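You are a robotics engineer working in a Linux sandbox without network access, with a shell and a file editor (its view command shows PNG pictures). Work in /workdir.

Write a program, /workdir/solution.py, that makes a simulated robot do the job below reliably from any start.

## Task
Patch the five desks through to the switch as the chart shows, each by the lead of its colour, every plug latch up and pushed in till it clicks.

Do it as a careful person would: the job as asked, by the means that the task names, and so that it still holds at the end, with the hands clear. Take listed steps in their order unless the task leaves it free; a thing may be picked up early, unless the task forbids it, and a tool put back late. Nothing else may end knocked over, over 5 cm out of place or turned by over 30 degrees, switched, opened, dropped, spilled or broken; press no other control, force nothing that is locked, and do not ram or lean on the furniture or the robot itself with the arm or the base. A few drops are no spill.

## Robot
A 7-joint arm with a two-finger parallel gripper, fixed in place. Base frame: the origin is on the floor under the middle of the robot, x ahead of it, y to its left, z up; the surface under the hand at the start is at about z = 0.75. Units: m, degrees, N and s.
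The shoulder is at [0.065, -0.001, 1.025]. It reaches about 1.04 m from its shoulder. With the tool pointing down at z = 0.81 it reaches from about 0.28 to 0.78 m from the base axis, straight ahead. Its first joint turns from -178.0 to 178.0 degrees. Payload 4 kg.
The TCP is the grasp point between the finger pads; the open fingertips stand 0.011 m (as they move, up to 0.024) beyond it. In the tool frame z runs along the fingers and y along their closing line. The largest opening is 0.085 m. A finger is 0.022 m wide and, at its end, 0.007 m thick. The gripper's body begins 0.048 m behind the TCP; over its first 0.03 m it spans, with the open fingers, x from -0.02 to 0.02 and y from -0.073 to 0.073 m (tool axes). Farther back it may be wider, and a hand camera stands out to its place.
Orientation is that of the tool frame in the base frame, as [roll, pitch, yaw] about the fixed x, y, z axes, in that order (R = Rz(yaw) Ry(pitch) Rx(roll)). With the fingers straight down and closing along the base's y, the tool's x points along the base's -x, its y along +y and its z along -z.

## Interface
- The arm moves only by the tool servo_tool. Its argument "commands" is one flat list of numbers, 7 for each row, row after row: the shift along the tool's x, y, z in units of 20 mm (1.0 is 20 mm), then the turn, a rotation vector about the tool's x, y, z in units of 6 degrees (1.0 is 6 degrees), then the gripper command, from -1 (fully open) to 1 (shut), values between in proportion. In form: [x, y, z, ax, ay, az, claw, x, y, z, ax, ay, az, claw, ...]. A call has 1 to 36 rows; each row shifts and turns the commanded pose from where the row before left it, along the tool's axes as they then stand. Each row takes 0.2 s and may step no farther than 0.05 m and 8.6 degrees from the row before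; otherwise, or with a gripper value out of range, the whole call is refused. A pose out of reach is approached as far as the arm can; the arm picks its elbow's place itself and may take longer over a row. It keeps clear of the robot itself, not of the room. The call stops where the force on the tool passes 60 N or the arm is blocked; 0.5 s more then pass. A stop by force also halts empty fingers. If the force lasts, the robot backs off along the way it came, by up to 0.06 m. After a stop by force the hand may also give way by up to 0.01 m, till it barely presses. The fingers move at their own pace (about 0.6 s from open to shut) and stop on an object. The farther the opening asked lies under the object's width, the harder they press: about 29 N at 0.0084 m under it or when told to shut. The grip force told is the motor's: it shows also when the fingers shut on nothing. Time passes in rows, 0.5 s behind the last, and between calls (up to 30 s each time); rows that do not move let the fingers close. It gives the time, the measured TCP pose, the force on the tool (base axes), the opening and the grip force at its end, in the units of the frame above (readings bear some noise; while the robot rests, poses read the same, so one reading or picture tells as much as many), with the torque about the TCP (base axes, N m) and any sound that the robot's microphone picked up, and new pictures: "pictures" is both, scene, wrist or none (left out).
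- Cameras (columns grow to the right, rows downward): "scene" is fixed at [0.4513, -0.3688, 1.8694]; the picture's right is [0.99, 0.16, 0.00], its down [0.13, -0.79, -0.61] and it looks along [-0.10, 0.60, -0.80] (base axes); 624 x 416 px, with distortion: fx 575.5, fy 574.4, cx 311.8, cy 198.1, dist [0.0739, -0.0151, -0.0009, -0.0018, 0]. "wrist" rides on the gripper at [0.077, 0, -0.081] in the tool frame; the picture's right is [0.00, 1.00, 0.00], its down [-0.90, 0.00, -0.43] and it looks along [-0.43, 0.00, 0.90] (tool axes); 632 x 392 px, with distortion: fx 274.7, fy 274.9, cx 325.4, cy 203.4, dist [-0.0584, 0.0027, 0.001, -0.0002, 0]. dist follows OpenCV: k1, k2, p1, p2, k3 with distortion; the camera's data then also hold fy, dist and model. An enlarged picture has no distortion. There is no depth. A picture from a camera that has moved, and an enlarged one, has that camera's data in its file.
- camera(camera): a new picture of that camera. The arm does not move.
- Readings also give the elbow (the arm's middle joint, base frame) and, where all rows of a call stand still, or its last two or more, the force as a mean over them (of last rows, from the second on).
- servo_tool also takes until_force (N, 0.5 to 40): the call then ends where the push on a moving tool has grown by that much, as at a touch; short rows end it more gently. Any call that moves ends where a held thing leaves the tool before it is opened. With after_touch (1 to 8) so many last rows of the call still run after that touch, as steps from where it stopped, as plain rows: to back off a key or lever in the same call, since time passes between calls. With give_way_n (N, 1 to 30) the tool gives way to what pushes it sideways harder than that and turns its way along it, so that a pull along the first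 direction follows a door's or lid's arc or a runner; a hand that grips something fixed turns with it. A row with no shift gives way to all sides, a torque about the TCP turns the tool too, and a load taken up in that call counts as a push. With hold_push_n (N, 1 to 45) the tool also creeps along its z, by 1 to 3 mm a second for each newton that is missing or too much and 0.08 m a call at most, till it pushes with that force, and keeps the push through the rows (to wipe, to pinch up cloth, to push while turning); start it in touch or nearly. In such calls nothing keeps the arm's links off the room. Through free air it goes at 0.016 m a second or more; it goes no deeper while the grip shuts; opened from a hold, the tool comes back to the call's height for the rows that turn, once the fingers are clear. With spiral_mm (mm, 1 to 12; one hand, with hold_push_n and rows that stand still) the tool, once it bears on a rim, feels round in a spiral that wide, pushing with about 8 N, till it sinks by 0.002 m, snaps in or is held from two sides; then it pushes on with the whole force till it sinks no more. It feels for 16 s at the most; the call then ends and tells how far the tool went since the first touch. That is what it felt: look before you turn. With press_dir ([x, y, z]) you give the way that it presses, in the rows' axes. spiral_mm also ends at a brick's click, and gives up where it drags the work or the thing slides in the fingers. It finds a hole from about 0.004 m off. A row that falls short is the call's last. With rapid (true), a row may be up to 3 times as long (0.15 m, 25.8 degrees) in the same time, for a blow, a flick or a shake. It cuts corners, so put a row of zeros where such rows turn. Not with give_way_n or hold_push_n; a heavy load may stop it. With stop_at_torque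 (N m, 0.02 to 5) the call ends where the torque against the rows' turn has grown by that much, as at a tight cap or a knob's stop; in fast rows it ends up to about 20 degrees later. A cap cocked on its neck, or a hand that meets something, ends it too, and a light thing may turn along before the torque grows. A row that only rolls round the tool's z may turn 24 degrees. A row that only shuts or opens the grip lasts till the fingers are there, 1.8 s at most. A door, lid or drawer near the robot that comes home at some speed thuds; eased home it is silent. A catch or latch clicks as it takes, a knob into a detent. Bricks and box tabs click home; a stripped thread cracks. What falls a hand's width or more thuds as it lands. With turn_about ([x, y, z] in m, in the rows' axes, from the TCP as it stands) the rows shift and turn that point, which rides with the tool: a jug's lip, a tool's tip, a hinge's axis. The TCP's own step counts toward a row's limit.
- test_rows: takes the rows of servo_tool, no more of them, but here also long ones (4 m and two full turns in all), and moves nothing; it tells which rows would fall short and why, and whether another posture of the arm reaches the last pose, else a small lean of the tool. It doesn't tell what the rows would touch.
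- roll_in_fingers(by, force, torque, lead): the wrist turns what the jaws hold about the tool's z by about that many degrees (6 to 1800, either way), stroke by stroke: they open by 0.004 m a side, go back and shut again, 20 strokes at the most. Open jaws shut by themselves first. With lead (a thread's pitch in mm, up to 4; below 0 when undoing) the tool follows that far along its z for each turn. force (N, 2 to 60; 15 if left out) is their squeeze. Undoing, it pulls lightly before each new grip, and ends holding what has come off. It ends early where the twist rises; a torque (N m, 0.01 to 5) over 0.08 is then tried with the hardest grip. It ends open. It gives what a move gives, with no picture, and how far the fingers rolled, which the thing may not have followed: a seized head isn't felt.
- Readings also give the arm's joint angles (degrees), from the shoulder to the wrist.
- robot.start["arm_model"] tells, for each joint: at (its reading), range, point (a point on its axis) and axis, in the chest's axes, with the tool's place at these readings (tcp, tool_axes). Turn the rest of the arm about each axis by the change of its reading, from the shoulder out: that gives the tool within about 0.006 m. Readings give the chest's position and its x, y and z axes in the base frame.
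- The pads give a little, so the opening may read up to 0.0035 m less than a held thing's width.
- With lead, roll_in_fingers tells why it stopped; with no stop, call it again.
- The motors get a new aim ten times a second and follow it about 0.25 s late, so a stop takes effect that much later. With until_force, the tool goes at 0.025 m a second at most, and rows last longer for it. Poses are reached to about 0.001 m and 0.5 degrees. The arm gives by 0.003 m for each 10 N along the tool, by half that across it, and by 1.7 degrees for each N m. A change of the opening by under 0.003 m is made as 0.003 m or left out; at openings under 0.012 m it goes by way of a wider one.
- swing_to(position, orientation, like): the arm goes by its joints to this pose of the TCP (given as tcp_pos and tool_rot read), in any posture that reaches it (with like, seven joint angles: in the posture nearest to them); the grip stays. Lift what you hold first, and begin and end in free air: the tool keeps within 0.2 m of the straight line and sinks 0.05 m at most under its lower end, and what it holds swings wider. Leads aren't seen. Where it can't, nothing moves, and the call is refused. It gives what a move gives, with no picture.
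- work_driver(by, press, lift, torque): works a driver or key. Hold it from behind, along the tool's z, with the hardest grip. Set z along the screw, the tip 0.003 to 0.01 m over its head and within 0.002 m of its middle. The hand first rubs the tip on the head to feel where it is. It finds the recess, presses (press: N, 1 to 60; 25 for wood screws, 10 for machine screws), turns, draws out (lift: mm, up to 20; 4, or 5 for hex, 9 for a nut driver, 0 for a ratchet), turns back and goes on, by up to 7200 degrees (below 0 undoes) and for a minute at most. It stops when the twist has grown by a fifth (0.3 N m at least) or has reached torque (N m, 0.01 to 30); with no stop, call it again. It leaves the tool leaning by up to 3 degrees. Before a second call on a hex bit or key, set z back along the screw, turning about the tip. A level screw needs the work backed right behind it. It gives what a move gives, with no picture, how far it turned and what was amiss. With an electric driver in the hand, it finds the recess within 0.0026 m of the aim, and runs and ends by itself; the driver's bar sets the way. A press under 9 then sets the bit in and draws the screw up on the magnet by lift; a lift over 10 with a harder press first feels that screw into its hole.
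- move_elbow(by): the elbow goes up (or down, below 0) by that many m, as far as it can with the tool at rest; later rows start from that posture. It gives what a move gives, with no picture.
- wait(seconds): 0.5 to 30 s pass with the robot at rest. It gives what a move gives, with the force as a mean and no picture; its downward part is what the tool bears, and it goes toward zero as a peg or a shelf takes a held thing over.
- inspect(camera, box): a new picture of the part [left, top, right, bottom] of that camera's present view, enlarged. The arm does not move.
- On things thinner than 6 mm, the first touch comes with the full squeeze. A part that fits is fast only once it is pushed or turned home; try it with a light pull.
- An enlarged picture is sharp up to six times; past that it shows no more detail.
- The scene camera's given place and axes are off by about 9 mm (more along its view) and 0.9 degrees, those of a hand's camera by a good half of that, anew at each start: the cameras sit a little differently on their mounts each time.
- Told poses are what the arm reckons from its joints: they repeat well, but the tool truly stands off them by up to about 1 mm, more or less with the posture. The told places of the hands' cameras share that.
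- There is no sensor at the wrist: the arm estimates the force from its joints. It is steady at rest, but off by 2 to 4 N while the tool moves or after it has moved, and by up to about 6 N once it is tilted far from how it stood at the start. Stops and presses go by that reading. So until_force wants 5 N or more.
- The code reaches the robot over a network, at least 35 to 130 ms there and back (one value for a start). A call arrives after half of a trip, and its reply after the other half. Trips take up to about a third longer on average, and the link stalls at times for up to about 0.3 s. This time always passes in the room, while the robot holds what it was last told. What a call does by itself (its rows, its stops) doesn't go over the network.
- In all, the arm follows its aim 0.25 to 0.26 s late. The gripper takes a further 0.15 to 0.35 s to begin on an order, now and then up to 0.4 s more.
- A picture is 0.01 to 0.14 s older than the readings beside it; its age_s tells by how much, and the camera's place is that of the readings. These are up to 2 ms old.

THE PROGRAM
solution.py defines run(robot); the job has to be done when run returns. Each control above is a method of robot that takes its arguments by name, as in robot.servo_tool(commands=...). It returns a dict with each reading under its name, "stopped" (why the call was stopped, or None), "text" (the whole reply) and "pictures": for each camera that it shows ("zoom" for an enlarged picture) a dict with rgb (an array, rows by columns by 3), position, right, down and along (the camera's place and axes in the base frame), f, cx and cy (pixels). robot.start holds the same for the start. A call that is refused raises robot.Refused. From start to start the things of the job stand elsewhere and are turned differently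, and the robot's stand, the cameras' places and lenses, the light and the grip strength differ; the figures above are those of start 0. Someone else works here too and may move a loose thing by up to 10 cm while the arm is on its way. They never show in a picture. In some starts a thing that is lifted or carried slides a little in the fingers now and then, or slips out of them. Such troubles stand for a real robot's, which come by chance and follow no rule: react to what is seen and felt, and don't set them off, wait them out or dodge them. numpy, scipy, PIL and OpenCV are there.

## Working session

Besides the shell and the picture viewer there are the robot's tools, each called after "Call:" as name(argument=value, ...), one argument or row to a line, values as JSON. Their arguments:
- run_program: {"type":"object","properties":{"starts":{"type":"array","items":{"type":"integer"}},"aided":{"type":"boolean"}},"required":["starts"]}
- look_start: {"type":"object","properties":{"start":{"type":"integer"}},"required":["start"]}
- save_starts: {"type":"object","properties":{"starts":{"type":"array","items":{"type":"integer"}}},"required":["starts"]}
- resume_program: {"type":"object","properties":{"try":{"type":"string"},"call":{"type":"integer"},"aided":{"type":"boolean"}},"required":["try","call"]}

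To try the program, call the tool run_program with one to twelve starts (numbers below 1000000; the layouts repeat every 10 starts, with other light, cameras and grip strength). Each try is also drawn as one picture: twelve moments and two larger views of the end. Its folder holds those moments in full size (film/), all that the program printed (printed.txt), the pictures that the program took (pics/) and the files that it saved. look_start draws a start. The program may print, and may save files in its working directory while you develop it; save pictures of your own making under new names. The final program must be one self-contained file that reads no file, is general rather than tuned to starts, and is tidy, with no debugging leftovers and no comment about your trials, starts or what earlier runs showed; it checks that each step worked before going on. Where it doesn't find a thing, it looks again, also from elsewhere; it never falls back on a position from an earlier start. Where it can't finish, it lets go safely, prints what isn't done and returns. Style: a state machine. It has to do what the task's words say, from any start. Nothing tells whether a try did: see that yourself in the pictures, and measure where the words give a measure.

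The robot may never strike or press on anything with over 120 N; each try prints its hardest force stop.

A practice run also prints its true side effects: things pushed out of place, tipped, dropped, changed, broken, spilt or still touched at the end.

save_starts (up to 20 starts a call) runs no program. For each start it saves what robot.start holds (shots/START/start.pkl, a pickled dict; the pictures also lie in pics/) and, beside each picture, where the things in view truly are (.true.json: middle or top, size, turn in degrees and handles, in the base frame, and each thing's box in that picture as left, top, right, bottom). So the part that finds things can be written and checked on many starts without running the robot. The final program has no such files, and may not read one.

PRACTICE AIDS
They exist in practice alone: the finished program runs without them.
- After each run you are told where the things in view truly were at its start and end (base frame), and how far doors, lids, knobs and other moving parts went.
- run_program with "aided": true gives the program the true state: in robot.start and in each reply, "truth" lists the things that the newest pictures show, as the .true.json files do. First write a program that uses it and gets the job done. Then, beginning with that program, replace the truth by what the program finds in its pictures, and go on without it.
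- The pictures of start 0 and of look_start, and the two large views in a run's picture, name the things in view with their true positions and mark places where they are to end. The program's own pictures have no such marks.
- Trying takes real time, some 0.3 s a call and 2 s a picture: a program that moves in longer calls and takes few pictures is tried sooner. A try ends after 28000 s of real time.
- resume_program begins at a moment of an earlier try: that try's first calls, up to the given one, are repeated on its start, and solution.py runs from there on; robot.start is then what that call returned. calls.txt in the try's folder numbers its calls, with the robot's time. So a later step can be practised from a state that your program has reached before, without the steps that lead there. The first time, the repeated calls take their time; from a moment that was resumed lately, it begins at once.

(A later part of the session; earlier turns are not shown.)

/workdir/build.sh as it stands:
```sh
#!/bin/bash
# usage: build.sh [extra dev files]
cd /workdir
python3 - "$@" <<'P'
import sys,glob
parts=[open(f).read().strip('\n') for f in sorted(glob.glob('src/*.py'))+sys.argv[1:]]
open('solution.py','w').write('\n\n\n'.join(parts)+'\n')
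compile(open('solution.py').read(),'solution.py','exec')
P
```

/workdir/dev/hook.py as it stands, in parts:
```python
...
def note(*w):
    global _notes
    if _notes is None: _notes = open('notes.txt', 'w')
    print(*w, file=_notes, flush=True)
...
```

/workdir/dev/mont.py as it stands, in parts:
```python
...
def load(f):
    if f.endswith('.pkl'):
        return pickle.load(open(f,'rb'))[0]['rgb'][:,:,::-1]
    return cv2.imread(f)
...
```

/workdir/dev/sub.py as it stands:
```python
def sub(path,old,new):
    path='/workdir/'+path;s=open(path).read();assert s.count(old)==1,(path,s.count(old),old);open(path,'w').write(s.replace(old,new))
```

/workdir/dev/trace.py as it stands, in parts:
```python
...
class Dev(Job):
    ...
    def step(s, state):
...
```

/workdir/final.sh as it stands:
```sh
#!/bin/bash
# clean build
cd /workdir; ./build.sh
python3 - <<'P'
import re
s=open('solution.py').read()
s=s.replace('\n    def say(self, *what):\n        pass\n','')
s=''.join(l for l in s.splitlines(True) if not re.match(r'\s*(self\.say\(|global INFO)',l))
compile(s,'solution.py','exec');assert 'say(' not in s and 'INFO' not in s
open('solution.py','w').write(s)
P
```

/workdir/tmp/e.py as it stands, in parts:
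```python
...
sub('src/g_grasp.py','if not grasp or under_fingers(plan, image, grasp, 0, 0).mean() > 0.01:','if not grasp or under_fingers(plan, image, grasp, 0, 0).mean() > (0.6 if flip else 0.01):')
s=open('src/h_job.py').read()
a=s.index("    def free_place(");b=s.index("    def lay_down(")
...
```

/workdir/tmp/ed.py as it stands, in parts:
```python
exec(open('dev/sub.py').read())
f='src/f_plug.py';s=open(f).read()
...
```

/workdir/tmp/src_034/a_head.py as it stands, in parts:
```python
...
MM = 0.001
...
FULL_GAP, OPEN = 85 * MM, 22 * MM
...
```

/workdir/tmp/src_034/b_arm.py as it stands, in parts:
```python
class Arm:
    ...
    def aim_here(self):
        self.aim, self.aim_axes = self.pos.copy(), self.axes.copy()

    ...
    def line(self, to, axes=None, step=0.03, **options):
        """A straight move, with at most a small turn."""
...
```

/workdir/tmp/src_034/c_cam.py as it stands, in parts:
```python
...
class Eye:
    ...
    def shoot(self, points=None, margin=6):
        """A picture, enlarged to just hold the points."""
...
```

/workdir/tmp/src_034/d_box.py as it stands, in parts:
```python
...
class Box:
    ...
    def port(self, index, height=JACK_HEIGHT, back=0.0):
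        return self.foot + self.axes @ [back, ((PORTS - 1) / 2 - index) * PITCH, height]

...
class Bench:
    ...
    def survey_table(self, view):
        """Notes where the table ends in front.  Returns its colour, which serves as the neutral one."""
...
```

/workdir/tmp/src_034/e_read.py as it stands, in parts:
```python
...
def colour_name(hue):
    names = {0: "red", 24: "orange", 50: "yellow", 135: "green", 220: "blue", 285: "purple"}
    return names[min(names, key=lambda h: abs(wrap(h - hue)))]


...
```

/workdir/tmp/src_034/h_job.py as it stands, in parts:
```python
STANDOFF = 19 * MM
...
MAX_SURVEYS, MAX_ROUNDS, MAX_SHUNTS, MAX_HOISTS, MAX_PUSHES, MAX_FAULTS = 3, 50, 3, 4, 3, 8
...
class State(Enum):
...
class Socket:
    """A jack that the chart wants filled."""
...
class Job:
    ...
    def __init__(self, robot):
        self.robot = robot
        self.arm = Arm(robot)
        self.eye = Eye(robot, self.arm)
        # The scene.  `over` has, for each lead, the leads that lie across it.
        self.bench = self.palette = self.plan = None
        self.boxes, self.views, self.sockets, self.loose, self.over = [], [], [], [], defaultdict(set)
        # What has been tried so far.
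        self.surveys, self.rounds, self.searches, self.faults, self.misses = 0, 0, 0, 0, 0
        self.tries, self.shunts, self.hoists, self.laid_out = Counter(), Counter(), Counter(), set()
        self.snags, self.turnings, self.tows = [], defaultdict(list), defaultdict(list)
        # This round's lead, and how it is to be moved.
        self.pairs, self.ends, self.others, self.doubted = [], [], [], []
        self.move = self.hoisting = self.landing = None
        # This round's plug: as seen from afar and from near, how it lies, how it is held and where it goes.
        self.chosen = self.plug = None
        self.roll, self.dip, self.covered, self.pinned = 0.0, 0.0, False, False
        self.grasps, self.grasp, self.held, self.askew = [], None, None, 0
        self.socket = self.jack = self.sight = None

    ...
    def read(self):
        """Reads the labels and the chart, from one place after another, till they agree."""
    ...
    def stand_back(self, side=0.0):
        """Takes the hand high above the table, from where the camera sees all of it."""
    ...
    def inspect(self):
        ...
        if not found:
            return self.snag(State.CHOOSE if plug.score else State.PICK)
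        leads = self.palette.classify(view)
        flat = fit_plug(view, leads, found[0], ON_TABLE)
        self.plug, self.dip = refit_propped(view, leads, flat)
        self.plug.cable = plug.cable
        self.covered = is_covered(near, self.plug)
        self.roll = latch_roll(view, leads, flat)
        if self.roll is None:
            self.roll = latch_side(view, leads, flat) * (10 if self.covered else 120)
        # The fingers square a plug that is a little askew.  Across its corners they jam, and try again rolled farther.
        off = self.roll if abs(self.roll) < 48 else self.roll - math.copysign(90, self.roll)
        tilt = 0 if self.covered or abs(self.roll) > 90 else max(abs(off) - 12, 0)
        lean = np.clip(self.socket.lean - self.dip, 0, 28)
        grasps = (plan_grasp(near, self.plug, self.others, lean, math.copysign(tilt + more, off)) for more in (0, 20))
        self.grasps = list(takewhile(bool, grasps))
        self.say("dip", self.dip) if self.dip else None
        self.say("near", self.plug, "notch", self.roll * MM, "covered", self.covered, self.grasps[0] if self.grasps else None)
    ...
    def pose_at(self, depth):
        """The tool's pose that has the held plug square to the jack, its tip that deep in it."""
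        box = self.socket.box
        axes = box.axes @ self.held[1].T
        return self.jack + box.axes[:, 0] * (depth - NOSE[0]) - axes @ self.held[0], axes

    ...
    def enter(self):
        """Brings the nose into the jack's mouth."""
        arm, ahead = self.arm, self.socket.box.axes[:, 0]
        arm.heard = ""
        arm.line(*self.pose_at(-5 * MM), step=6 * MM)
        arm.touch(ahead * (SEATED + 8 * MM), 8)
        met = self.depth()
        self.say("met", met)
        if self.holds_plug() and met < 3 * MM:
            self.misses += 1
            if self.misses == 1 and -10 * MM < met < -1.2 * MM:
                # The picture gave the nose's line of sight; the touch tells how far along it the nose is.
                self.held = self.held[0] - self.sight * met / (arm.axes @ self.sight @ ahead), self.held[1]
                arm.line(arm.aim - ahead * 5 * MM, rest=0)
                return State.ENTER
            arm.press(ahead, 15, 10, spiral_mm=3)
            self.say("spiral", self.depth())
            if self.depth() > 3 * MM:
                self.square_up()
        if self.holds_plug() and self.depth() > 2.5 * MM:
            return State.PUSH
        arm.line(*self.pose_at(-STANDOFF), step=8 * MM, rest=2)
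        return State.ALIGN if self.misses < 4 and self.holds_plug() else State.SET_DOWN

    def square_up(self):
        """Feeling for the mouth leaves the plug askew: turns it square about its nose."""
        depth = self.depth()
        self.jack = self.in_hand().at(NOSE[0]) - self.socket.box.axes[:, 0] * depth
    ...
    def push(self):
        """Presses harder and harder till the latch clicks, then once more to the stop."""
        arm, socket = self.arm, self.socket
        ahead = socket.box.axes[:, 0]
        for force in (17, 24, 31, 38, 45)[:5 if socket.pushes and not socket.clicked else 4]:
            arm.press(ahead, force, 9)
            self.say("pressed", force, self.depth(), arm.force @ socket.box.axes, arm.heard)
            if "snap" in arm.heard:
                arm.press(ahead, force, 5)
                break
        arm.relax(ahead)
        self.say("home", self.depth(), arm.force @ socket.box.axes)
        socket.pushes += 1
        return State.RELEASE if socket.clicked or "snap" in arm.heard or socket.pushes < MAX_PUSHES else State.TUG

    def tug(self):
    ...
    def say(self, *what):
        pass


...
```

```bash
cd /workdir && cat > dev/t60.py <<'E'
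import pickle, sys, numpy as np
from scipy.spatial.transform import Rotation as R
f=open(sys.argv[1]+'/log00.pkl','rb')
np.set_printoptions(precision=1,suppress=True)
A=R.from_euler('z',45,degrees=True).as_matrix()
p0=None
while True:
    try: n,name,k,tag,rep=pickle.load(f)
    except EOFError: break
    if name!='servo_tool': continue
    c=np.array(k['commands']).reshape(-1,7)
    ax=R.from_euler('xyz',rep['tool_rot'],degrees=True).as_matrix()
    p=np.array(rep['tcp_pos']); 
    print(n,len(c),'cmd',(ax@c[:,:3].sum(0)*20)@A,'moved',None if p0 is None else (p-p0)@A*1e3,'rot',rep['tool_rot'],'F',np.array(rep['contact_force'])@A,rep['finger_gap'],[ (a,str(b)[:200]) for a,b in rep.items() if a not in('tcp_pos','tool_rot','contact_force','torque','finger_gap','grip_force','joint angles','elbow','chest position','chest axes','time_s','pictures','truth') and b])
    p0=p
E
python3 dev/t60.py runs/036_start5421 | cut -c1-520
```

```text
2 4 cmd [14.7  0.3  0.7] moved None rot [179.9, 3.4, -135.2] F [-0.6  1.   1.8] 0.0143 [("joints allow a turn about the tool's z of", '[150.0, -220.0]')]
3 6 cmd [21.5  0.  -0.1] moved [5.4 0.3 0. ] rot [179.8, 3.2, -135.0] F [-2.4  1.   1.9] 0.0143 [('stopped', "stopped in row 4: the force on the tool changed by as much as was asked; the commanded pose now lies on the row's line, as far along as the tool got"), ("joints allow a turn about the tool's z of", '[150.0, -220.0]'), ('stopped in row 4', "the force on the tool changed by as much as was asked; the commanded pose now lies on the row's line, as far along as the tool got")]
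4 10 cmd [0. 0. 0.] moved [-0.8 -8.9  5.8] rot [179.7, 2.1, -134.5] F [-12.7   1.6   5.8] 0.014 [('mean force', '[-7.85, -5.77, 2.34]'), ("joints allow a turn about the tool's z of", '[150.0, -220.0]'), ('the tool went since the first touch', '[0.0058, -0.0072, 0.0057]')]
5 5 cmd [-22.4  -0.    0.4] moved [-17.7  -2.1  -1.8] rot [179.7, 2.1, -134.5] F [-0.6  0.6  2. ] 0.014 [('mean force', '[-0.94, 0.01, 2.23]'), ("joints allow a turn about the tool's z of", '[150.0, -220.0]')]
7 4 cmd [12.9  3.  -0.2] moved [12.6  2.7 -0.9] rot [179.9, 4.6, -134.8] F [-0.6 -0.4  2.6] 0.014 [("joints allow a turn about the tool's z of", '[150.0, -220.0]')]
8 6 cmd [21.5  0.  -0.3] moved [4.5 0.4 1. ] rot [179.9, 4.5, -134.9] F [-1.3  0.1  1.9] 0.014 [('stopped', "stopped in row 4: the force on the tool changed by as much as was asked; the commanded pose now lies on the row's line, as far along as the tool got"), ("joints allow a turn about the tool's z of", '[150.0, -220.0]'), ('stopped in row 4', "the force on the tool changed by as much as was asked; the commanded pose now lies on the row's line, as far along as the tool got")]
9 10 cmd [0. 0. 0.] moved [-0.  -2.7  0.6] rot [178.8, 4.6, -134.5] F [-11.8   2.8   5.9] 0.014 [('mean force', '[-7.01, -6.17, 3.42]'), ("joints allow a turn about the tool's z of", '[150.0, -220.0]'), ('the tool went since the first touch', '[0.0021, -0.0022, 0.0017]')]
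10 5 cmd [-22.4   2.5  -0.7] moved [-17.5  -0.4  -1.6] rot [179.8, 5.3, -135.1] F [-0.3  0.8  2. ] 0.014 [('mean force', '[-0.94, 0.45, 1.92]'), ("joints allow a turn about the tool's z of", '[150.0, -230.0]')]
12 4 cmd [13.2  3.8 -1.7] moved [12.9  3.2 -1.5] rot [-179.8, 5.8, -135.0] F [-1.4  1.1  1.5] 0.014 [("joints allow a turn about the tool's z of", '[150.0, -220.0]')]
13 6 cmd [21.5 -0.  -0.1] moved [ 4.1  0.3 -0.3] rot [-179.8, 5.6, -135.1] F [-1.9  1.8  2.3] 0.014 [('stopped', "stopped in row 4: the force on the tool changed by as much as was asked; the commanded pose now lies on the row's line, as far along as the tool got"), ("joints allow a turn about the tool's z of", '[150.0, -220.0]'), ('stopped in row 4', "the force on the tool changed by as much as was asked; the commanded pose now lies on the row's line, as far along as the tool got")]
14 10 cmd [0. 0. 0.] moved [ 0.3 -4.2  1.1] rot [178.7, 5.2, -134.9] F [-12.    2.1   5.4] 0.014 [('mean force', '[-8.06, -5.33, 2.95]'), ("joints allow a turn about the tool's z of", '[150.0, -220.0]'), ('the tool went since the first touch', '[0.0027, -0.0027, 0.0004]')]
15 5 cmd [-22.6   2.4  -0.6] moved [-17.7  -0.2  -1.2] rot [179.9, 6.0, -134.9] F [-1.6  0.9  2.5] 0.014 [('mean force', '[-1.9, -0.37, 2.57]'), ("joints allow a turn about the tool's z of", '[150.0, -230.0]')]
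17 4 cmd [13.5  3.5 -0. ] moved [13.4  3.1  0. ] rot [179.9, 6.0, -134.8] F [-2.5  0.8  3.3] 0.014 [("joints allow a turn about the tool's z of", '[150.0, -220.0]')]
18 6 cmd [21.5  0.  -0.1] moved [4.2 0.8 0.6] rot [179.9, 5.8, -134.9] F [-4.2  0.4  2.9] 0.014 [('stopped', "stopped in row 4: the force on the tool changed by as much as was asked; the commanded pose now lies on the row's line, as far along as the tool got"), ("joints allow a turn about the tool's z of", '[150.0, -220.0]'), ('stopped in row 4', "the force on the tool changed by as much as was asked; the commanded pose now lies on the row's line, as far along as the tool got")]
19 10 cmd [0. 0. 0.] moved [ 2.2 -0.2  1.4] rot [-178.9, 4.9, -134.4] F [-8.8  2.9 -0.7] 0.014 [('mean force', '[-8.07, -6.68, 2.9]'), ("joints allow a turn about the tool's z of", '[150.0, -220.0]'), ('the tool went since the first touch', '[0.0013, 0.0015, 0.0019]')]
20 5 cmd [-23.8   2.8  -0.2] moved [-18.5   1.3   3.1] rot [-179.7, 5.6, -135.0] F [-1.3  1.7  1.5] 0.014 [('mean force', '[-2.17, 0.27, 1.38]'), ("joints allow a turn about the tool's z of", '[150.0, -230.0]')]
```

```bash
cd /workdir && python3 - <<'E'
exec(open('dev/sub.py').read())
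sub('src/h_job.py','''            return State.PUSH
        arm.line(*self.pose_at(-STANDOFF), step=8 * MM, rest=2)
        return State.ALIGN if''','''            return State.PUSH
        # Feeling round in vain leaves the hand off its aim.
        arm.line(arm.aim - ahead * STANDOFF, step=8 * MM, rest=2)
        arm.aim_here()
        self.jack = self.socket.box.port(self.socket.index)
        arm.line(*self.pose_at(-STANDOFF), step=8 * MM, rest=2)
        return State.ALIGN if''')
E
./build.sh dev/hook.py dev/trace.py dev/x11.py; cat dev/t46.py; ls runs/034_start5421/pics | wc -l; tail -3 runs/034_start5421/calls.txt; grep -n "def latch_roll" -A62 src/f_plug.py
```

```text
# pictures a..b of a clean run (without the overview's side zooms)
import sys,glob,cv2,json,numpy as np
r,a,b=sys.argv[1],int(sys.argv[2]),int(sys.argv[3]);w=int(sys.argv[4]) if len(sys.argv)>4 else 270
fs=sorted(glob.glob(f'/workdir/runs/{r}/pics/*zoom.png'));J={f:json.load(open(f[:-3]+'json')) for f in fs};ims=[]
for i,f in enumerate(fs):
    n=int(f.split('/')[-1][:3])
    if a<=n<=b and not (J[f]['f']>300 and J[f]['position'][2]>1.1):
        im=cv2.resize(cv2.imread(f)[::-1,::-1],(w,w*392//632),interpolation=cv2.INTER_AREA);im=np.clip(im*1.5,0,255).astype(np.uint8)
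        cv2.putText(im,str(n),(2,14),0,0.5,(0,0,0),3);cv2.putText(im,str(n),(2,14),0,0.5,(0,255,255),1);ims.append(im)
c=1620//w;ims+=[ims[0]*0]*(-len(ims)%c)
cv2.imwrite('/workdir/tmp/a.png',np.vstack([np.hstack(ims[i:i+c]) for i in range(0,len(ims),c)]))
484
877 2368.4 s servo_tool
878 2368.5 s inspect
879 2384.1 s servo_tool
312:def latch_roll(view, leads, plug):
313-    """How far the plug is rolled to its right, told by where the grey latch bites into the boot's
314-    colour.  None if it doesn't, as when the plug is on its side or upside down."""
315-    cell = 0.1 * MM
316-    xs, ys = np.arange(20, 170) * cell, np.arange(-110, 111) * cell
317-    points = grid(plug.at(0, 0, BOOT[2]), plug.axes[:, 0], xs, -plug.axes[:, 1], ys)
318-    own, bare = (np.uint8(view.sample(points, np.float32(leads == lead)) > 0.5) for lead in (plug.lead, BARE))
319-    parts, count = ndimage.label(own)
320-    if not count:
321-        return None
322-    boot, hull = parts == np.bincount(parts[parts > 0]).argmax(), np.zeros_like(own)
323-    paint_hull(hull, np.argwhere(boot)[:, ::-1], 1)
324-    depths = ndimage.grey_opening((hull & bare)[:, xs > xs[boot.any(0)].max() - 5 * MM].sum(1) * cell, 10)
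325-    if depths.max() < 0.55 * MM:
326-        return None
327-    across = ys[depths > 0.55 * depths.max()] - ys[boot.any(1)].mean()
328-    side = math.copysign(1, across.mean())
329-    inner = np.clip(min(side * across) / np.hypot(*LATCH[1:]), -1, 1)
330-    return side * max(math.degrees(math.asin(inner) + math.atan2(*LATCH[1:])), 0)
331-
332-
333-def latch_side(view, leads, plug):
334-    """1 if the latch rather shows as a bright, slanting line on the plug's right, -1 if on its left."""
335-    def line_on(side):
336-        line = np.linspace([13, -6.4 * side, 0], [19, -5.15 * side, 0], 30) * MM
337-        seen = view.sample(plug.pos + (line + patch([0], np.arange(-1.2, 1.3, 0.15))[:, None]) @ plug.axes.T, shades)
338-        return np.median(2 * seen[4:-4] - seen[:-8] - seen[8:], 1).max()
339-
340-    on_its_side = replace(plug, axes=plug.axes[:, [0, 2, 1]] * [1, 1, -1])
341-    fitted, shades = fit_plug(view, leads, on_its_side, ON_TABLE), np.log(view.rgb + 15).mean(2)
342-    plug = Plug(plug.lead, fitted.pos, level_axes(fitted.heading))
343-    return max(1, -1, key=line_on)
344-
345-
346-def nose_tip(view, plug):
347-    """The middle of the tip's upper edge in the picture, where it stands out against a dark box."""
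348-    grey = view.rgb.mean(2)
349-    top, (ahead, left, _) = plug.at(0, 0, NOSE[2]), plug.axes.T
350-    steps, inside = np.arange(-3.5, 3.5, 0.05) * MM, np.arange(-4.5, 4.6, 0.5) * MM
351-    profile = view.sample(grid(top, ahead, NOSE[0] + steps, left, inside), grey).mean(0)
352-    if profile[:20].mean() < 1.4 * profile.min():
353-        return None
354-    tip = NOSE[0] + edge_between(ndimage.gaussian_filter1d(profile, 2), steps)
355-    steps, inside = np.arange(-1.2, 1.2, 0.03) * MM, tip - np.arange(1, 4, 0.25) * MM
356-    corners = []
357-    for side in (left, -left):
358-        profile = view.sample(grid(top, side, NOSE[1] + steps, ahead, inside), grey).mean(0)
359-        corners.append(top + ahead * tip
360-                       + side * (NOSE[1] + edge_between(ndimage.gaussian_filter1d(profile, 2), steps)))
361-    return view.project(np.mean(corners, 0))
362-
363-
364-def locate_jack(view, box, index):
365-    """The middle of the jack's opening in this picture, or None if it isn't there to be seen."""
366-    def pattern(y, z):
367-        frame = (np.abs(y) < FRAME_SIZE[0] / 2) & (np.abs(z + JACK_HEIGHT - FRAME_HEIGHT) < FRAME_SIZE[1] / 2)
368-        opening = (np.abs(y) < 6.55 * MM) & (np.abs(z) < 4.55 * MM)
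369-        notch = (np.abs(y) < 2.85 * MM) & (np.abs(z - 6.6 * MM) < 1.3 * MM)
370-        return cv2.GaussianBlur(np.float32(frame & ~opening & ~notch), (0, 0), 1.5)
371-
372-    cell, play = 0.1 * MM, 40
373-    ys, zs = np.arange(-75 - play, 76 + play) * cell, np.arange(-20 - play, 119 + play) * cell
374-    seen = view.sample(grid(box.port(index), box.axes[:, 1], ys, UP, zs), np.log(view.rgb.mean(2) + 8))
```

Call:
resume_program(
  try="034_start5421",
  call=86,
  aided=true,
)

```text
start 5421: the program ran to its end; ended at 202 s after 15 calls; force stops 0; side effects: patch red lead b is still touched; picture: runs/037_start5421/film.png
truly, at the start (base frame, m): yellow patch lead middle [0.483, 0.253, 0.754]; yellow plug middle [0.414, 0.399, 0.756], turned 16.0 degrees; yellow plug middle [0.454, 0.41, 0.756], turned 16.0 degrees; blue patch lead middle [0.61, 0.191, 0.753]; blue plug middle [0.484, 0.293, 0.756], turned 44.0 degrees; blue plug middle [0.514, 0.322, 0.756], turned 44.0 degrees; red patch lead middle [0.318, 0.61, 0.754]; red plug middle [0.416, 0.478, 0.756], turned -143.0 degrees; red plug middle [0.44, 0.51, 0.756], turned -135.0 degrees; green patch lead middle [0.246, 0.644, 0.754]; green plug middle [0.28, 0.49, 0.756], turned -155.0 degrees; green plug middle [0.347, 0.511, 0.756], turned -141.0 degrees; orange patch lead middle [0.226, 0.466, 0.753]; orange plug middle [0.292, 0.318, 0.756], turned -149.0 degrees; orange plug middle [0.327, 0.34, 0.756], turned -148.0 degrees
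truly, at the end (base frame, m): yellow patch lead middle [0.56, 0.117, 0.753]; yellow plug middle [0.467, 0.252, 0.756], turned 25.0 degrees; yellow plug middle [0.524, 0.273, 0.757], turned 17.0 degrees; blue patch lead middle [0.613, 0.189, 0.753]; blue plug middle [0.485, 0.292, 0.756], turned 43.0 degrees; blue plug middle [0.52, 0.316, 0.756], turned 46.0 degrees; red patch lead middle [0.306, 0.598, 0.757]; red plug middle [0.412, 0.472, 0.756], turned -132.0 degrees; red plug middle [0.387, 0.604, 0.78], turned -45.0 degrees; green patch lead middle [0.259, 0.583, 0.757]; green plug middle [0.292, 0.421, 0.756], turned -153.0 degrees; green plug middle [0.414, 0.577, 0.78], turned -45.0 degrees; orange patch lead middle [0.128, 0.628, 0.753]; orange plug middle [0.194, 0.483, 0.756], turned -147.0 degrees; orange plug middle [0.235, 0.503, 0.756], turned -146.0 degrees; patch chart middle [0.682, 0.622, 0.883], turned -46.0 degrees
```

```bash
cd /workdir && cut -c1-170 runs/037_start5421/notes.txt; python3 - <<'E'
import glob,json
fs=sorted(glob.glob('/workdir/runs/034_start5421/pics/*zoom.png'))
out=[]
for f in fs:
    j=json.load(open(f[:-3]+'json')); n=int(f.split('/')[-1][:3])
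    if j['position'][2]<0.92: out.append(n)
print(out)
E
```

```text
    [1] align P2(0.3617,0.5766,0.7787 y45.3 p-0.5 r-0.3 s0.64) [-0.4 -0.5 -3.1] True [-0.   0.1 -0.3] 0.0000
        truth-est [0.9 0.1 0.3] yaw -0.3 tilt 91 q [  45   65  -47   61 -132  -68  -43]
    [3] met 0.0002
    [4] spiral -0.0009
    [6] ENTER -> ALIGN
    [7] align P2(0.3619,0.5775,0.7787 y45.6 p1.2 r-0.0 s0.65) [ 0.1164  0.0469 -0.4007] True [-0.   0.1 -0.2] 0.0000
        truth-est [0.1 1.  0.3] yaw 0.7 tilt 88 q [  45   65  -48   60 -132  -69  -43]
    [9] met 0.0005
   [10] STOP stopped in row 10: it sank and bears again, or is held from two sides; the commanded pose is now the measured 
    [10] spiral 0.0114
    [12] pressed 17 0.0134 [-16.8  -3.3   5.6] snap
    [14] home 0.0134 [-7.5 -0.7  3.5]
[77, 107, 114, 120, 126, 155, 183, 314, 447, 477, 551, 580, 598, 636, 665, 693]
```

```bash
cd /workdir && python3 - <<'E'
import cv2,numpy as np
ims=[]
for n in (77,107,551,580,598,636,665,693):
    im=cv2.imread(f'runs/034_start5421/pics/{n:03d}_zoom.png')
    im=cv2.resize(im[::-1,::-1],(420,260));im=np.clip(im*1.5,0,255).astype(np.uint8)
    cv2.putText(im,str(n),(2,14),0,0.5,(0,255,255),1);ims.append(im)
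cv2.imwrite('tmp/a.png',np.vstack([np.hstack(ims[:4]),np.hstack(ims[4:])]))
E
```

```text
(no output)
```

View /workdir/tmp/a.png

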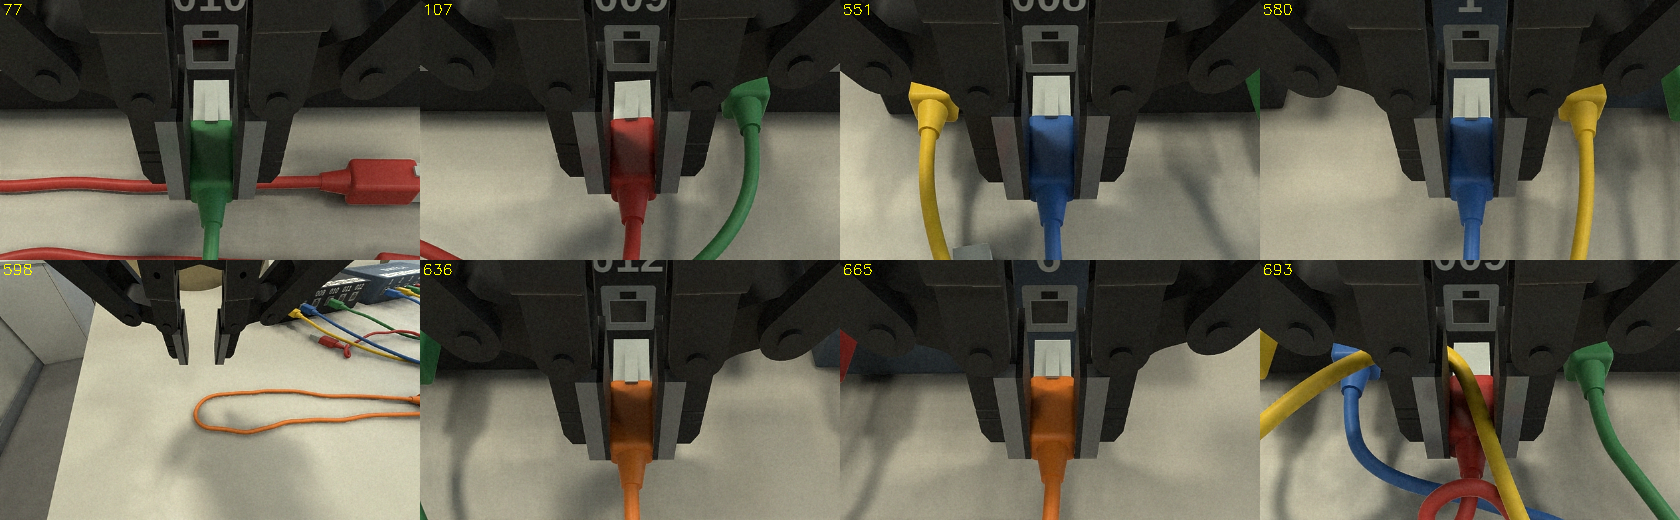

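```bash
cd /workdir && python3 dev/t46.py 034_start5421 680 722 400 && sed -n 693,715p runs/034_start5421/calls.txt | tr '\n' ';'; cat dev/trace.py | head -50
```

```text
693 1955.7 s inspect;694 1958.8 s servo_tool;695 1958.9 s inspect;696 1973.2 s servo_tool;697 1973.2 s inspect;698 1973.3 s inspect;699 1973.4 s inspect;700 1974.9 s servo_tool;701 1975.0 s inspect;702 1975.1 s inspect;703 1975.2 s inspect;704 1978.3 s servo_tool;705 1978.4 s inspect;706 1992.6 s servo_tool;707 1992.8 s inspect;708 1992.9 s inspect;709 1992.9 s inspect;710 1994.5 s servo_tool;711 1994.5 s inspect;712 1994.6 s inspect;713 1994.7 s inspect;714 1997.8 s servo_tool;715 1998.0 s inspect;np.set_printoptions(precision=4, suppress=True, linewidth=200)
def _fmt(x):
    if isinstance(x, Plug):
        r = Rotation.from_matrix(x.axes).as_euler('ZYX', degrees=True)
        return f'P{x.lead}({x.pos[0]:.4f},{x.pos[1]:.4f},{x.pos[2]:.4f} y{r[0]:.1f} p{r[1]:.1f} r{r[2]:.1f} s{x.score:.2f})'
    if isinstance(x, Grasp): return f'G(gap{x.gap*1e3:.0f} roll{np.degrees(np.arcsin(x.axes[2,1])):.0f} run{x.run_up*1e3:.0f})'
    if isinstance(x, tuple): return ' '.join(_fmt(y) for y in x)
    if isinstance(x, np.ndarray): return str(np.round(x, 1 if np.abs(x).max() > 0.9 else 4))
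    if isinstance(x, (float, np.floating)): return f'{x:.4f}'
    return str(x).replace('\n', '')
class Dev(Job):
    def say(s, *w): note('   ', f'[{s.robot.n}]', *[_fmt(x) for x in w])
    def recover(s, state, trouble):
        import traceback; note('    EXC', traceback.format_exc().strip().split('\n')[-1]); open('exc.txt', 'a').write(traceback.format_exc())
        return Job.recover(s, state, trouble)
    def step(s, state):
        s.robot.tag = state.name
        pickle.dump((s.robot.n, state.name, {k: (dict(v.__dict__) if isinstance(v, Plug) else v) for k, v in s.__dict__.items() if k in ('plug', 'held', 'jack')},
                     [(k.lead, s.boxes.index(k.box), k.index, k.filled, k is getattr(s, 'socket', None)) for k in s.sockets]), s.states); s.states.flush()
        new = Job.step(s, state)
        if state is State.PICK: note(f'[{s.robot.n}] t={s.robot.last["time_s"]:.0f}', new.name, s.socket.name, _fmt(s.plug))
        if state is State.READ and new is State.CHOOSE:
            pickle.dump((s.eye.mount, [(b.foot, b.heading) for b in s.boxes], s.palette.white, s.palette.hues, s.bench.depth), open('cal.pkl', 'wb'))
        if state in (State.INSPECT, State.ALIGN) and s.robot.truth:
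            ref = s.plug if state is State.INSPECT else s.in_hand()
            c = [t for t in s.robot.truth if 'plug' in t['name'] and t['name'].split()[0] == colour_name(s.palette.hues[ref.lead])]
            if c:
                t = min(c, key=lambda t: np.linalg.norm(t['centre'] - ref.pos))
                note('        truth-est', np.round((t['centre'] - ref.at(3.9e-3)) @ ref.axes * 1e3, 1), 'yaw', round(wrap(t['yaw'] + 90 - ref.heading), 1), 'tilt', t['tilt'], 'q', np.round(s.arm.joints).astype(int))
        if new.value != state.value + 1 and state not in (State.CHOOSE, State.PICK, State.TOW, State.LAY_OUT) and not (state is State.RELEASE and s.socket.filled) : note(f'    [{s.robot.n}] {state.name} -> {new.name}')
        return new
def run(robot):
    j = Dev(Spy(robot)); j.states = open('states.pkl', 'wb'); j.run(); note('time', j.robot.last['time_s'], 'calls', j.robot.n, 'rounds', j.rounds)
```

View /workdir/tmp/a.png

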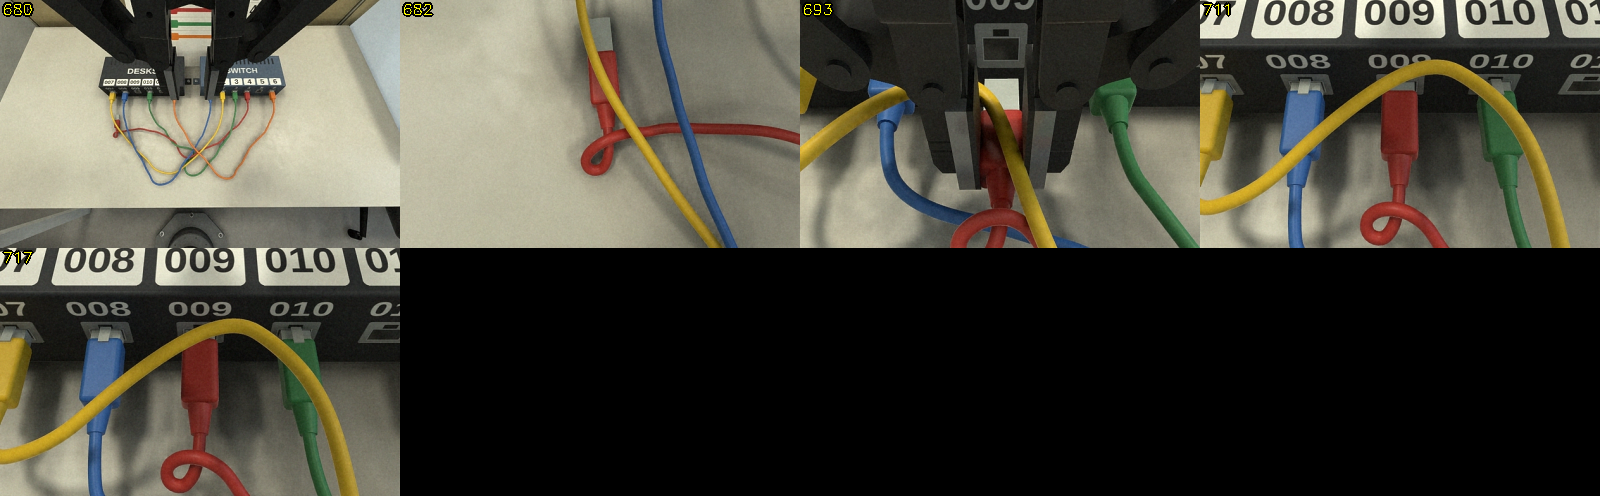

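```bash
cd /workdir && python3 - <<'E'
exec(open('dev/sub.py').read())
sub('src/h_job.py','''        self.roll, self.dip, self.covered, self.pinned = 0.0, 0.0, False, False
''','''        self.roll, self.dip, self.covered, self.pinned, self.latch_seen = 0.0, 0.0, False, False, False
''')
sub('src/h_job.py','''        if self.roll is None:
            self.roll = latch_side''','''        self.latch_seen = self.roll is not None
        if not self.latch_seen:
            self.roll = latch_side''')
sub('src/h_job.py','''        return State.RELEASE if socket.clicked or "snap" in arm.heard or socket.pushes < MAX_PUSHES else State.TUG
''','''        may_stay = socket.clicked or "snap" in arm.heard or self.latch_seen and socket.pushes < MAX_PUSHES
        return State.RELEASE if may_stay else State.TUG
''')
E
./final.sh && diff tmp/final_034.py solution.py; cp solution.py tmp/final_038.py; rm -rf tmp/src_038; cp -r src tmp/src_038; df -h /workdir | tail -1
```

```text
1483c1483
<         self.roll, self.dip, self.covered, self.pinned = 0.0, 0.0, False, False
---
>         self.roll, self.dip, self.covered, self.pinned, self.latch_seen = 0.0, 0.0, False, False, False
1840c1840,1841
<         if self.roll is None:
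---
>         self.latch_seen = self.roll is not None
>         if not self.latch_seen:
2010a2012,2015
>         # Feeling round in vain leaves the hand off its aim.
>         arm.line(arm.aim - ahead * STANDOFF, step=8 * MM, rest=2)
>         arm.aim_here()
>         self.jack = self.socket.box.port(self.socket.index)
2031c2036,2037
<         return State.RELEASE if socket.clicked or "snap" in arm.heard or socket.pushes < MAX_PUSHES else State.TUG
---
>         may_stay = socket.clicked or "snap" in arm.heard or self.latch_seen and socket.pushes < MAX_PUSHES
>         return State.RELEASE if may_stay else State.TUG
/dev/vda        252G   20G   62G  25% /
```

```bash
cd /workdir && cat runs/034_start5421/pics/693_zoom.json | tr -d ' \n' | cut -c1-500; echo; python3 - <<'E'
import glob
fs=sorted(glob.glob('/workdir/runs/034_start5421/pics/*zoom.png'))
calls=[l.split() for l in open('/workdir/runs/034_start5421/calls.txt')]
ins=[c for c in calls if c[3]=='inspect']
print(len(fs),len(ins))
for f,c in zip(fs,ins):
    n=int(f.split('/')[-1][:3])
    if n in (107,678,679,680,682,693,711): print(n,c)
E
cat dev/x4.py | head -30
```

```text
{"position":[0.3002,0.5151,0.8761],"right":[-0.7115,0.7026,0.0026],"down":[0.6139,0.6198,0.4888],"along":[0.3419,0.3494,-0.8724],"f":644.2,"cx":309.2,"cy":15.3,"age_s":0.035}

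240 240
107 ['87', '173.8', 's', 'inspect']
678 ['619', '1791.6', 's', 'inspect']
679 ['620', '1791.7', 's', 'inspect']
680 ['621', '1791.8', 's', 'inspect']
682 ['623', '1795.0', 's', 'inspect']
693 ['633', '1815.4', 's', 'inspect']
711 ['651', '1863.1', 's', 'inspect']
MAX_ROUNDS = 32
```

```bash
cd /workdir && head -7 dev/x11.py > dev/x12.py && cat >> dev/x12.py <<'E'
    j.sockets = [Socket(l, j.boxes[b], i, f'{colour_name(j.palette.hues[l])} {b}/{i}', (l, b) != (2, 0), (l, b) != (2, 0)) for l, pair in enumerate([(0, 1), (1, 0), (2, 3), (3, 2), (5, 5)]) for b, i in enumerate(pair)]
    j.arm.claw = 1 - 2 * OPEN / FULL_GAP
    j.stand_back(); j.bench.survey_table(j.eye.shoot())
    j.rounds = MAX_ROUNDS - 9
    state = State.CHOOSE
    while state is not State.DONE: state = j.step(state)
    note([(s.name, s.filled) for s in j.sockets])
E
./build.sh dev/hook.py dev/trace.py dev/x12.py
```

```text
(no output)
```

Call:
resume_program(
  try="034_start5421",
  call=618,
  aided=true,
)

```text
start 5421: the program ran to its end; ended at 2243 s after 184 calls; force stops 2, the hardest at 84 N; side effects: none; picture: runs/038_start5421/film.png
truly, at the start (base frame, m): yellow patch lead middle [0.483, 0.253, 0.754]; yellow plug middle [0.414, 0.399, 0.756], turned 16.0 degrees; yellow plug middle [0.454, 0.41, 0.756], turned 16.0 degrees; blue patch lead middle [0.61, 0.191, 0.753]; blue plug middle [0.484, 0.293, 0.756], turned 44.0 degrees; blue plug middle [0.514, 0.322, 0.756], turned 44.0 degrees; red patch lead middle [0.318, 0.61, 0.754]; red plug middle [0.416, 0.478, 0.756], turned -143.0 degrees; red plug middle [0.44, 0.51, 0.756], turned -135.0 degrees; green patch lead middle [0.246, 0.644, 0.754]; green plug middle [0.28, 0.49,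 0.756], turned -155.0 degrees; green plug middle [0.347, 0.511, 0.756], turned -141.0 degrees; orange patch lead middle [0.226, 0.466, 0.753]; orange plug middle [0.292, 0.318, 0.756], turned -149.0 degrees; orange plug middle [0.327, 0.34, 0.756], turned -148.0 degrees
truly, at the end (base frame, m): yellow patch lead middle [0.568, 0.101, 0.753]; yellow plug middle [0.469, 0.253, 0.756], turned 24.0 degrees; yellow plug middle [0.574, 0.253, 0.757], turned 14.0 degrees; blue patch lead middle [0.643, 0.137, 0.753]; blue plug middle [0.546, 0.266, 0.756], turned 35.0 degrees; blue plug middle [0.579, 0.284, 0.756], turned 31.0 degrees; red patch lead middle [0.427, 0.425, 0.769]; red plug middle [0.619, 0.36, 0.781], turned -50.0 degrees; red plug middle [0.362, 0.568, 0.766], turned -109.0 degrees; green patch lead middle [0.39, 0.378, 0.769]; green plug middle [0.478, 0.152, 0.757], turned 21.0 degrees; green plug middle [0.414, 0.576, 0.78], turned -43.0 degrees; orange patch lead middle [0.125, 0.626, 0.753]; orange plug middle [0.194, 0.483, 0.756], turned -147.0 degrees; orange plug middle [0.208, 0.489, 0.756], turned -157.0 degrees
```

```bash
cd /workdir && cp tmp/final_034.py solution.py; cut -c1-170 runs/038_start5421/notes.txt | grep -v truth-est | head -70; wc -l runs/038_start5421/calls.txt
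```

```text
    [6] order 2 [0.0] [0.0] [(2, set())]
[6] t=1767 INSPECT red 0/2 P2(0.4524,0.3807,0.7558 y-45.0 p0.0 r0.0 s0.98)
    [8] near P2(0.4505,0.3800,0.7565 y-43.6 p-0.2 r-0.3 s0.75) notch -0.1200 covered False G(gap22 roll0 run0)
    [11] touched -0.0005
    [13] shut 0.0120 [-0.0006  0.      0.0009]
    [14] pinned False
    [17] detour
    [18] CARRY -> TURN_OVER
    [18] turn -90 [60.0]
    [24] TURN_OVER -> CHOOSE
    [29] order 2 [0.0] [0.0] [(2, set())]
[29] t=1854 INSPECT red 0/2 P2(0.3123,0.5234,0.7558 y35.0 p0.0 r0.0 s0.95)
    [31] near P2(0.3117,0.5227,0.7562 y38.9 p0.1 r-0.4 s0.36) notch 0.1200 covered False G(gap22 roll0 run0)
    [35] touched -0.0003
    [40] shut 0.0185 [-0.0009  0.0001  0.0048]
    [41] GRIP -> GRIP
    [44] touched -0.0011
    [47] shut 0.0176 [ 0.0004  0.     -0.0021]
    [48] GRIP -> CHOOSE
    [53] order 2 [6.0] [6.0] [(2, set())]
[53] t=1898 TOW red 0/2 P2(0.3138,0.5248,0.7558 y40.0 p0.0 r0.0 s0.95)
    [53] tow [-161.3  163.7   24.5] SWING [-186.8  189.1   42.5] 0
    [61] touched -0.0001 shut 0.0036 0.0008
    [71] order 2 [0.0] [0.0] [(2, set())]
[71] t=1940 INSPECT red 0/2 P2(0.2614,0.5347,0.7558 y75.0 p0.0 r0.0 s0.96)
    [73] near P2(0.2612,0.5319,0.7560 y78.8 p-1.0 r-0.3 s0.65) notch 0.1200 covered False G(gap22 roll0 run0)
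    [77] touched -0.0003
    [79] shut 0.0140 [-0.0006 -0.0006  0.0007]
    [80] pinned False
    [83] detour
    [84] CARRY -> TURN_OVER
    [84] turn 180 [60.0, -60.0]
    [90] TURN_OVER -> CHOOSE
    [95] order 2 [0.0] [0.0] [(2, set())]
[95] t=2035 INSPECT red 0/2 P2(0.3038,0.5432,0.7558 y35.0 p0.0 r0.0 s0.92)
    [97] near P2(0.3032,0.5412,0.7561 y40.3 p-0.0 r1.6 s0.78) notch 0.1200 covered False G(gap22 roll0 run0)
    [101] touched -0.0004
    [103] shut 0.0120 [0.0002 0.0004 0.0005]
    [104] pinned False
    [107] detour
    [108] CARRY -> TURN_OVER
    [108] turn 90 [60.0, -60.0, -60.0]
    [114] TURN_OVER -> CHOOSE
    [119] order 2 [6.0] [6.0] [(2, set())]
[119] t=2129 TOW red 0/2 P2(0.3646,0.5758,0.7558 y-125.0 p0.0 r0.0 s0.94)
    [119] tow None
    [123] order 2 [6.0] [6.0] [(2, set())]
[123] t=2131 TOW red 0/2 P2(0.3646,0.5758,0.7558 y-125.0 p0.0 r0.0 s0.94)
    [123] tow None
    [127] order 2 [6.0] [6.0] [(2, set())]
[127] t=2132 TOW red 0/2 P2(0.3646,0.5758,0.7558 y-125.0 p0.0 r0.0 s0.92)
    [127] tow None
    [131] order 2 [6.0] [6.0] [(2, set())]
[131] t=2134 TOW red 0/2 P2(0.3646,0.5758,0.7558 y-125.0 p0.0 r0.0 s0.93)
    [131] tow None
    [134] seat P4(0.6775,0.3074,0.7798 y45.0 p0.0 r0.0 s0.00) [0. 0. 0.] 0.0000
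    [136] seat P4(0.6775,0.3074,0.7798 y45.0 p0.0 r0.0 s0.00) [0. 0. 0.] 0.0000
    [138] seat P4(0.6775,0.3074,0.7798 y45.0 p0.0 r0.0 s0.00) [0. 0. 0.] 0.0000
    [140] seat P2(0.6232,0.3628,0.7798 y43.2 p0.0 r-0.1 s0.22) [ 0.8  1.6 -0. ] 0.0000
    [142] seat P2(0.6232,0.3625,0.7798 y43.4 p-0.0 r-0.0 s0.21) [ 0.6  1.4 -0. ] 0.0000
    [144] seat P2(0.6228,0.3628,0.7798 y43.9 p0.1 r0.2 s0.21) [ 0.6  1.8 -0. ] 0.0000
    [146] seat P3(0.5968,0.3879,0.7798 y45.0 p0.0 r0.0 s0.00) [0. 0. 0.] 0.0000
    [148] seat P3(0.5968,0.3879,0.7798 y45.0 p0.0 r0.0 s0.00) [0. 0. 0.] 0.0000
    [150] seat P3(0.5968,0.3879,0.7798 y45.0 p0.0 r0.0 s0.00) [0. 0. 0.] 0.0000
    [152] seat P0(0.5699,0.4148,0.7798 y45.0 p0.0 r0.0 s0.00) [0. 0. 0.] 0.0000
    [154] seat P0(0.5699,0.4148,0.7798 y45.0 p0.0 r0.0 s0.00) [0. 0. 0.] 0.0000
    [156] seat P0(0.5699,0.4148,0.7798 y45.0 p0.0 r0.0 s0.00) [0. 0. 0.] 0.0000
    [158] seat P1(0.5444,0.4479,0.7799 y46.5 p-0.0 r-0.1 s0.10) [5.4 3.5 0. ] 0.0020
    [160] seat P1(0.5477,0.4389,0.7799 y41.8 p-0.2 r0.2 s0.20) [ 1.4 -5.2  0. ] 0.0020
    [162] seat P1(0.5433,0.4418,0.7798 y45.0 p0.0 r0.0 s0.00) [ 0.2932 -0.0622 -0.0001] 0.0000
802 runs/038_start5421/calls.txt
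```

View /workdir/runs/038_start5421/film.png

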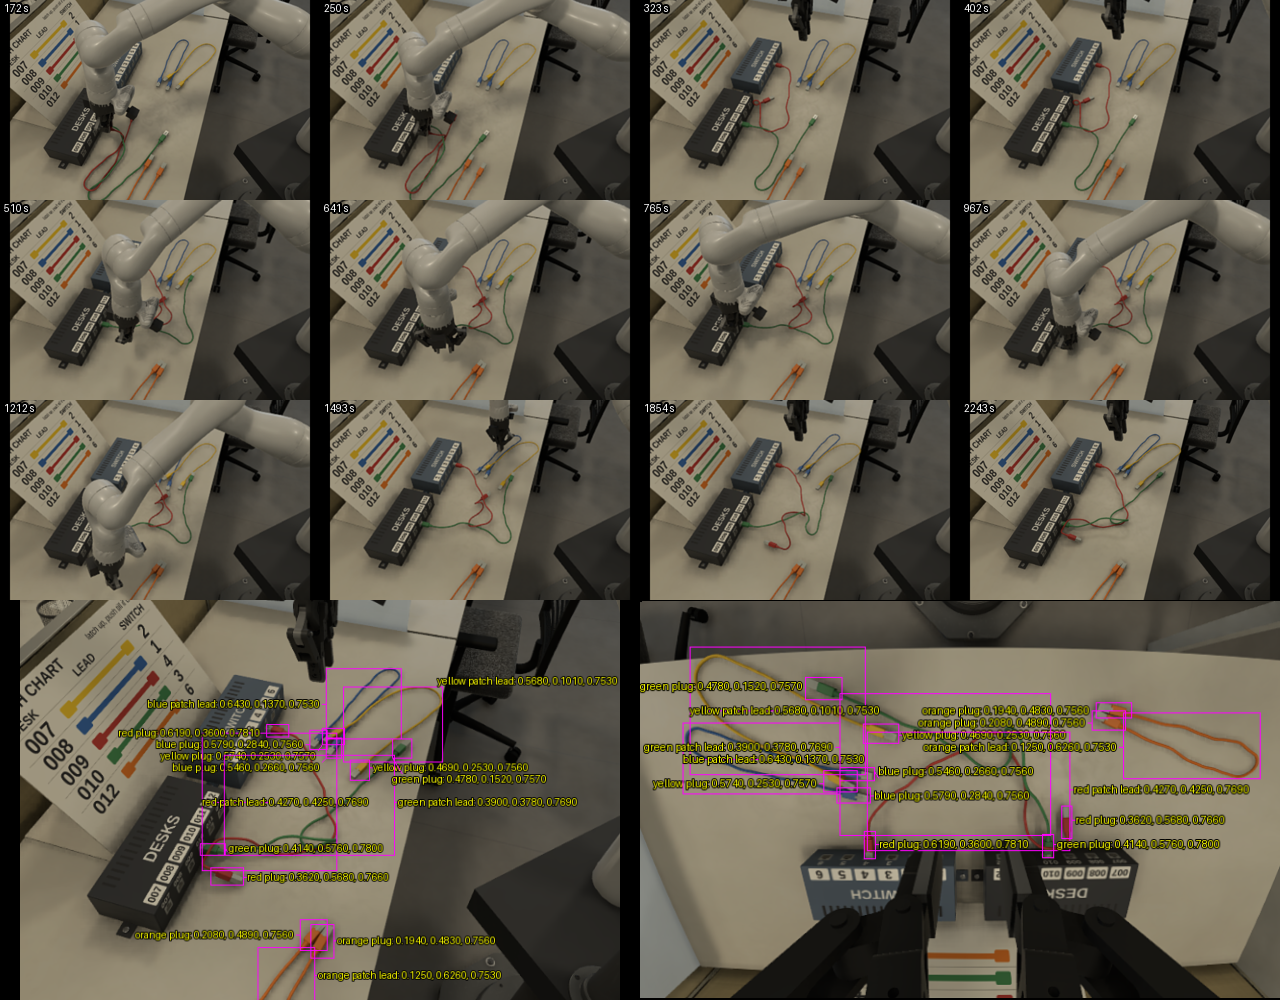

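```bash
cd /workdir && grep -c STOP runs/038_start5421/notes.txt; python3 - <<'E'
import pickle,glob,numpy as np,collections
c=collections.Counter();m=0
for fn in sorted(glob.glob('/workdir/runs/038_start5421/log*.pkl')):
    f=open(fn,'rb')
    while True:
        try: n,name,k,tag,rep=pickle.load(f)
        except EOFError: break
        if rep.get('stopped'): c[rep['stopped'].split(':',1)[1][:70]]+=1
        if 'contact_force' in rep: m=max(m,np.linalg.norm(rep['contact_force']))
print(c,m,n)
E
grep -l "TUG" runs/*/notes.txt | tr '\n' ' '; grep -h -B3 -A2 "TUG" runs/0[123]*/notes.txt | cut -c1-120 | head -30
```

```text
0
Counter({' the force on the tool changed by as much as was asked; the commanded ': 10}) 10.380751417888785 183
runs/028_start168/notes.txt     [598] pressed 38 0.0232 [-36.3  -7.4   6.4] 
    [599] pressed 45 0.0232 [-43.6  -4.6   6.3] 
    [600] home 0.0232 [-34.2  -8.4   6.3]
    [601] TUG -> SET_DOWN
    [605] SET_DOWN -> LET_GO
    [606] LET_GO -> CHOOSE
```

```bash
cd /workdir && cp tmp/final_038.py solution.py && md5sum solution.py && python3 -c "import ast;ast.parse(open('solution.py').read())" && grep -c "say(\|INFO\|pickle\|open(" solution.py; ls runs | grep -E "start(5530|6641|7752|8863|9974|1185|2296|3307|4418|5529|6631|7746)$"
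```

```text
e808a58c5258171b2c8b14f367e468c4  solution.py
0
```

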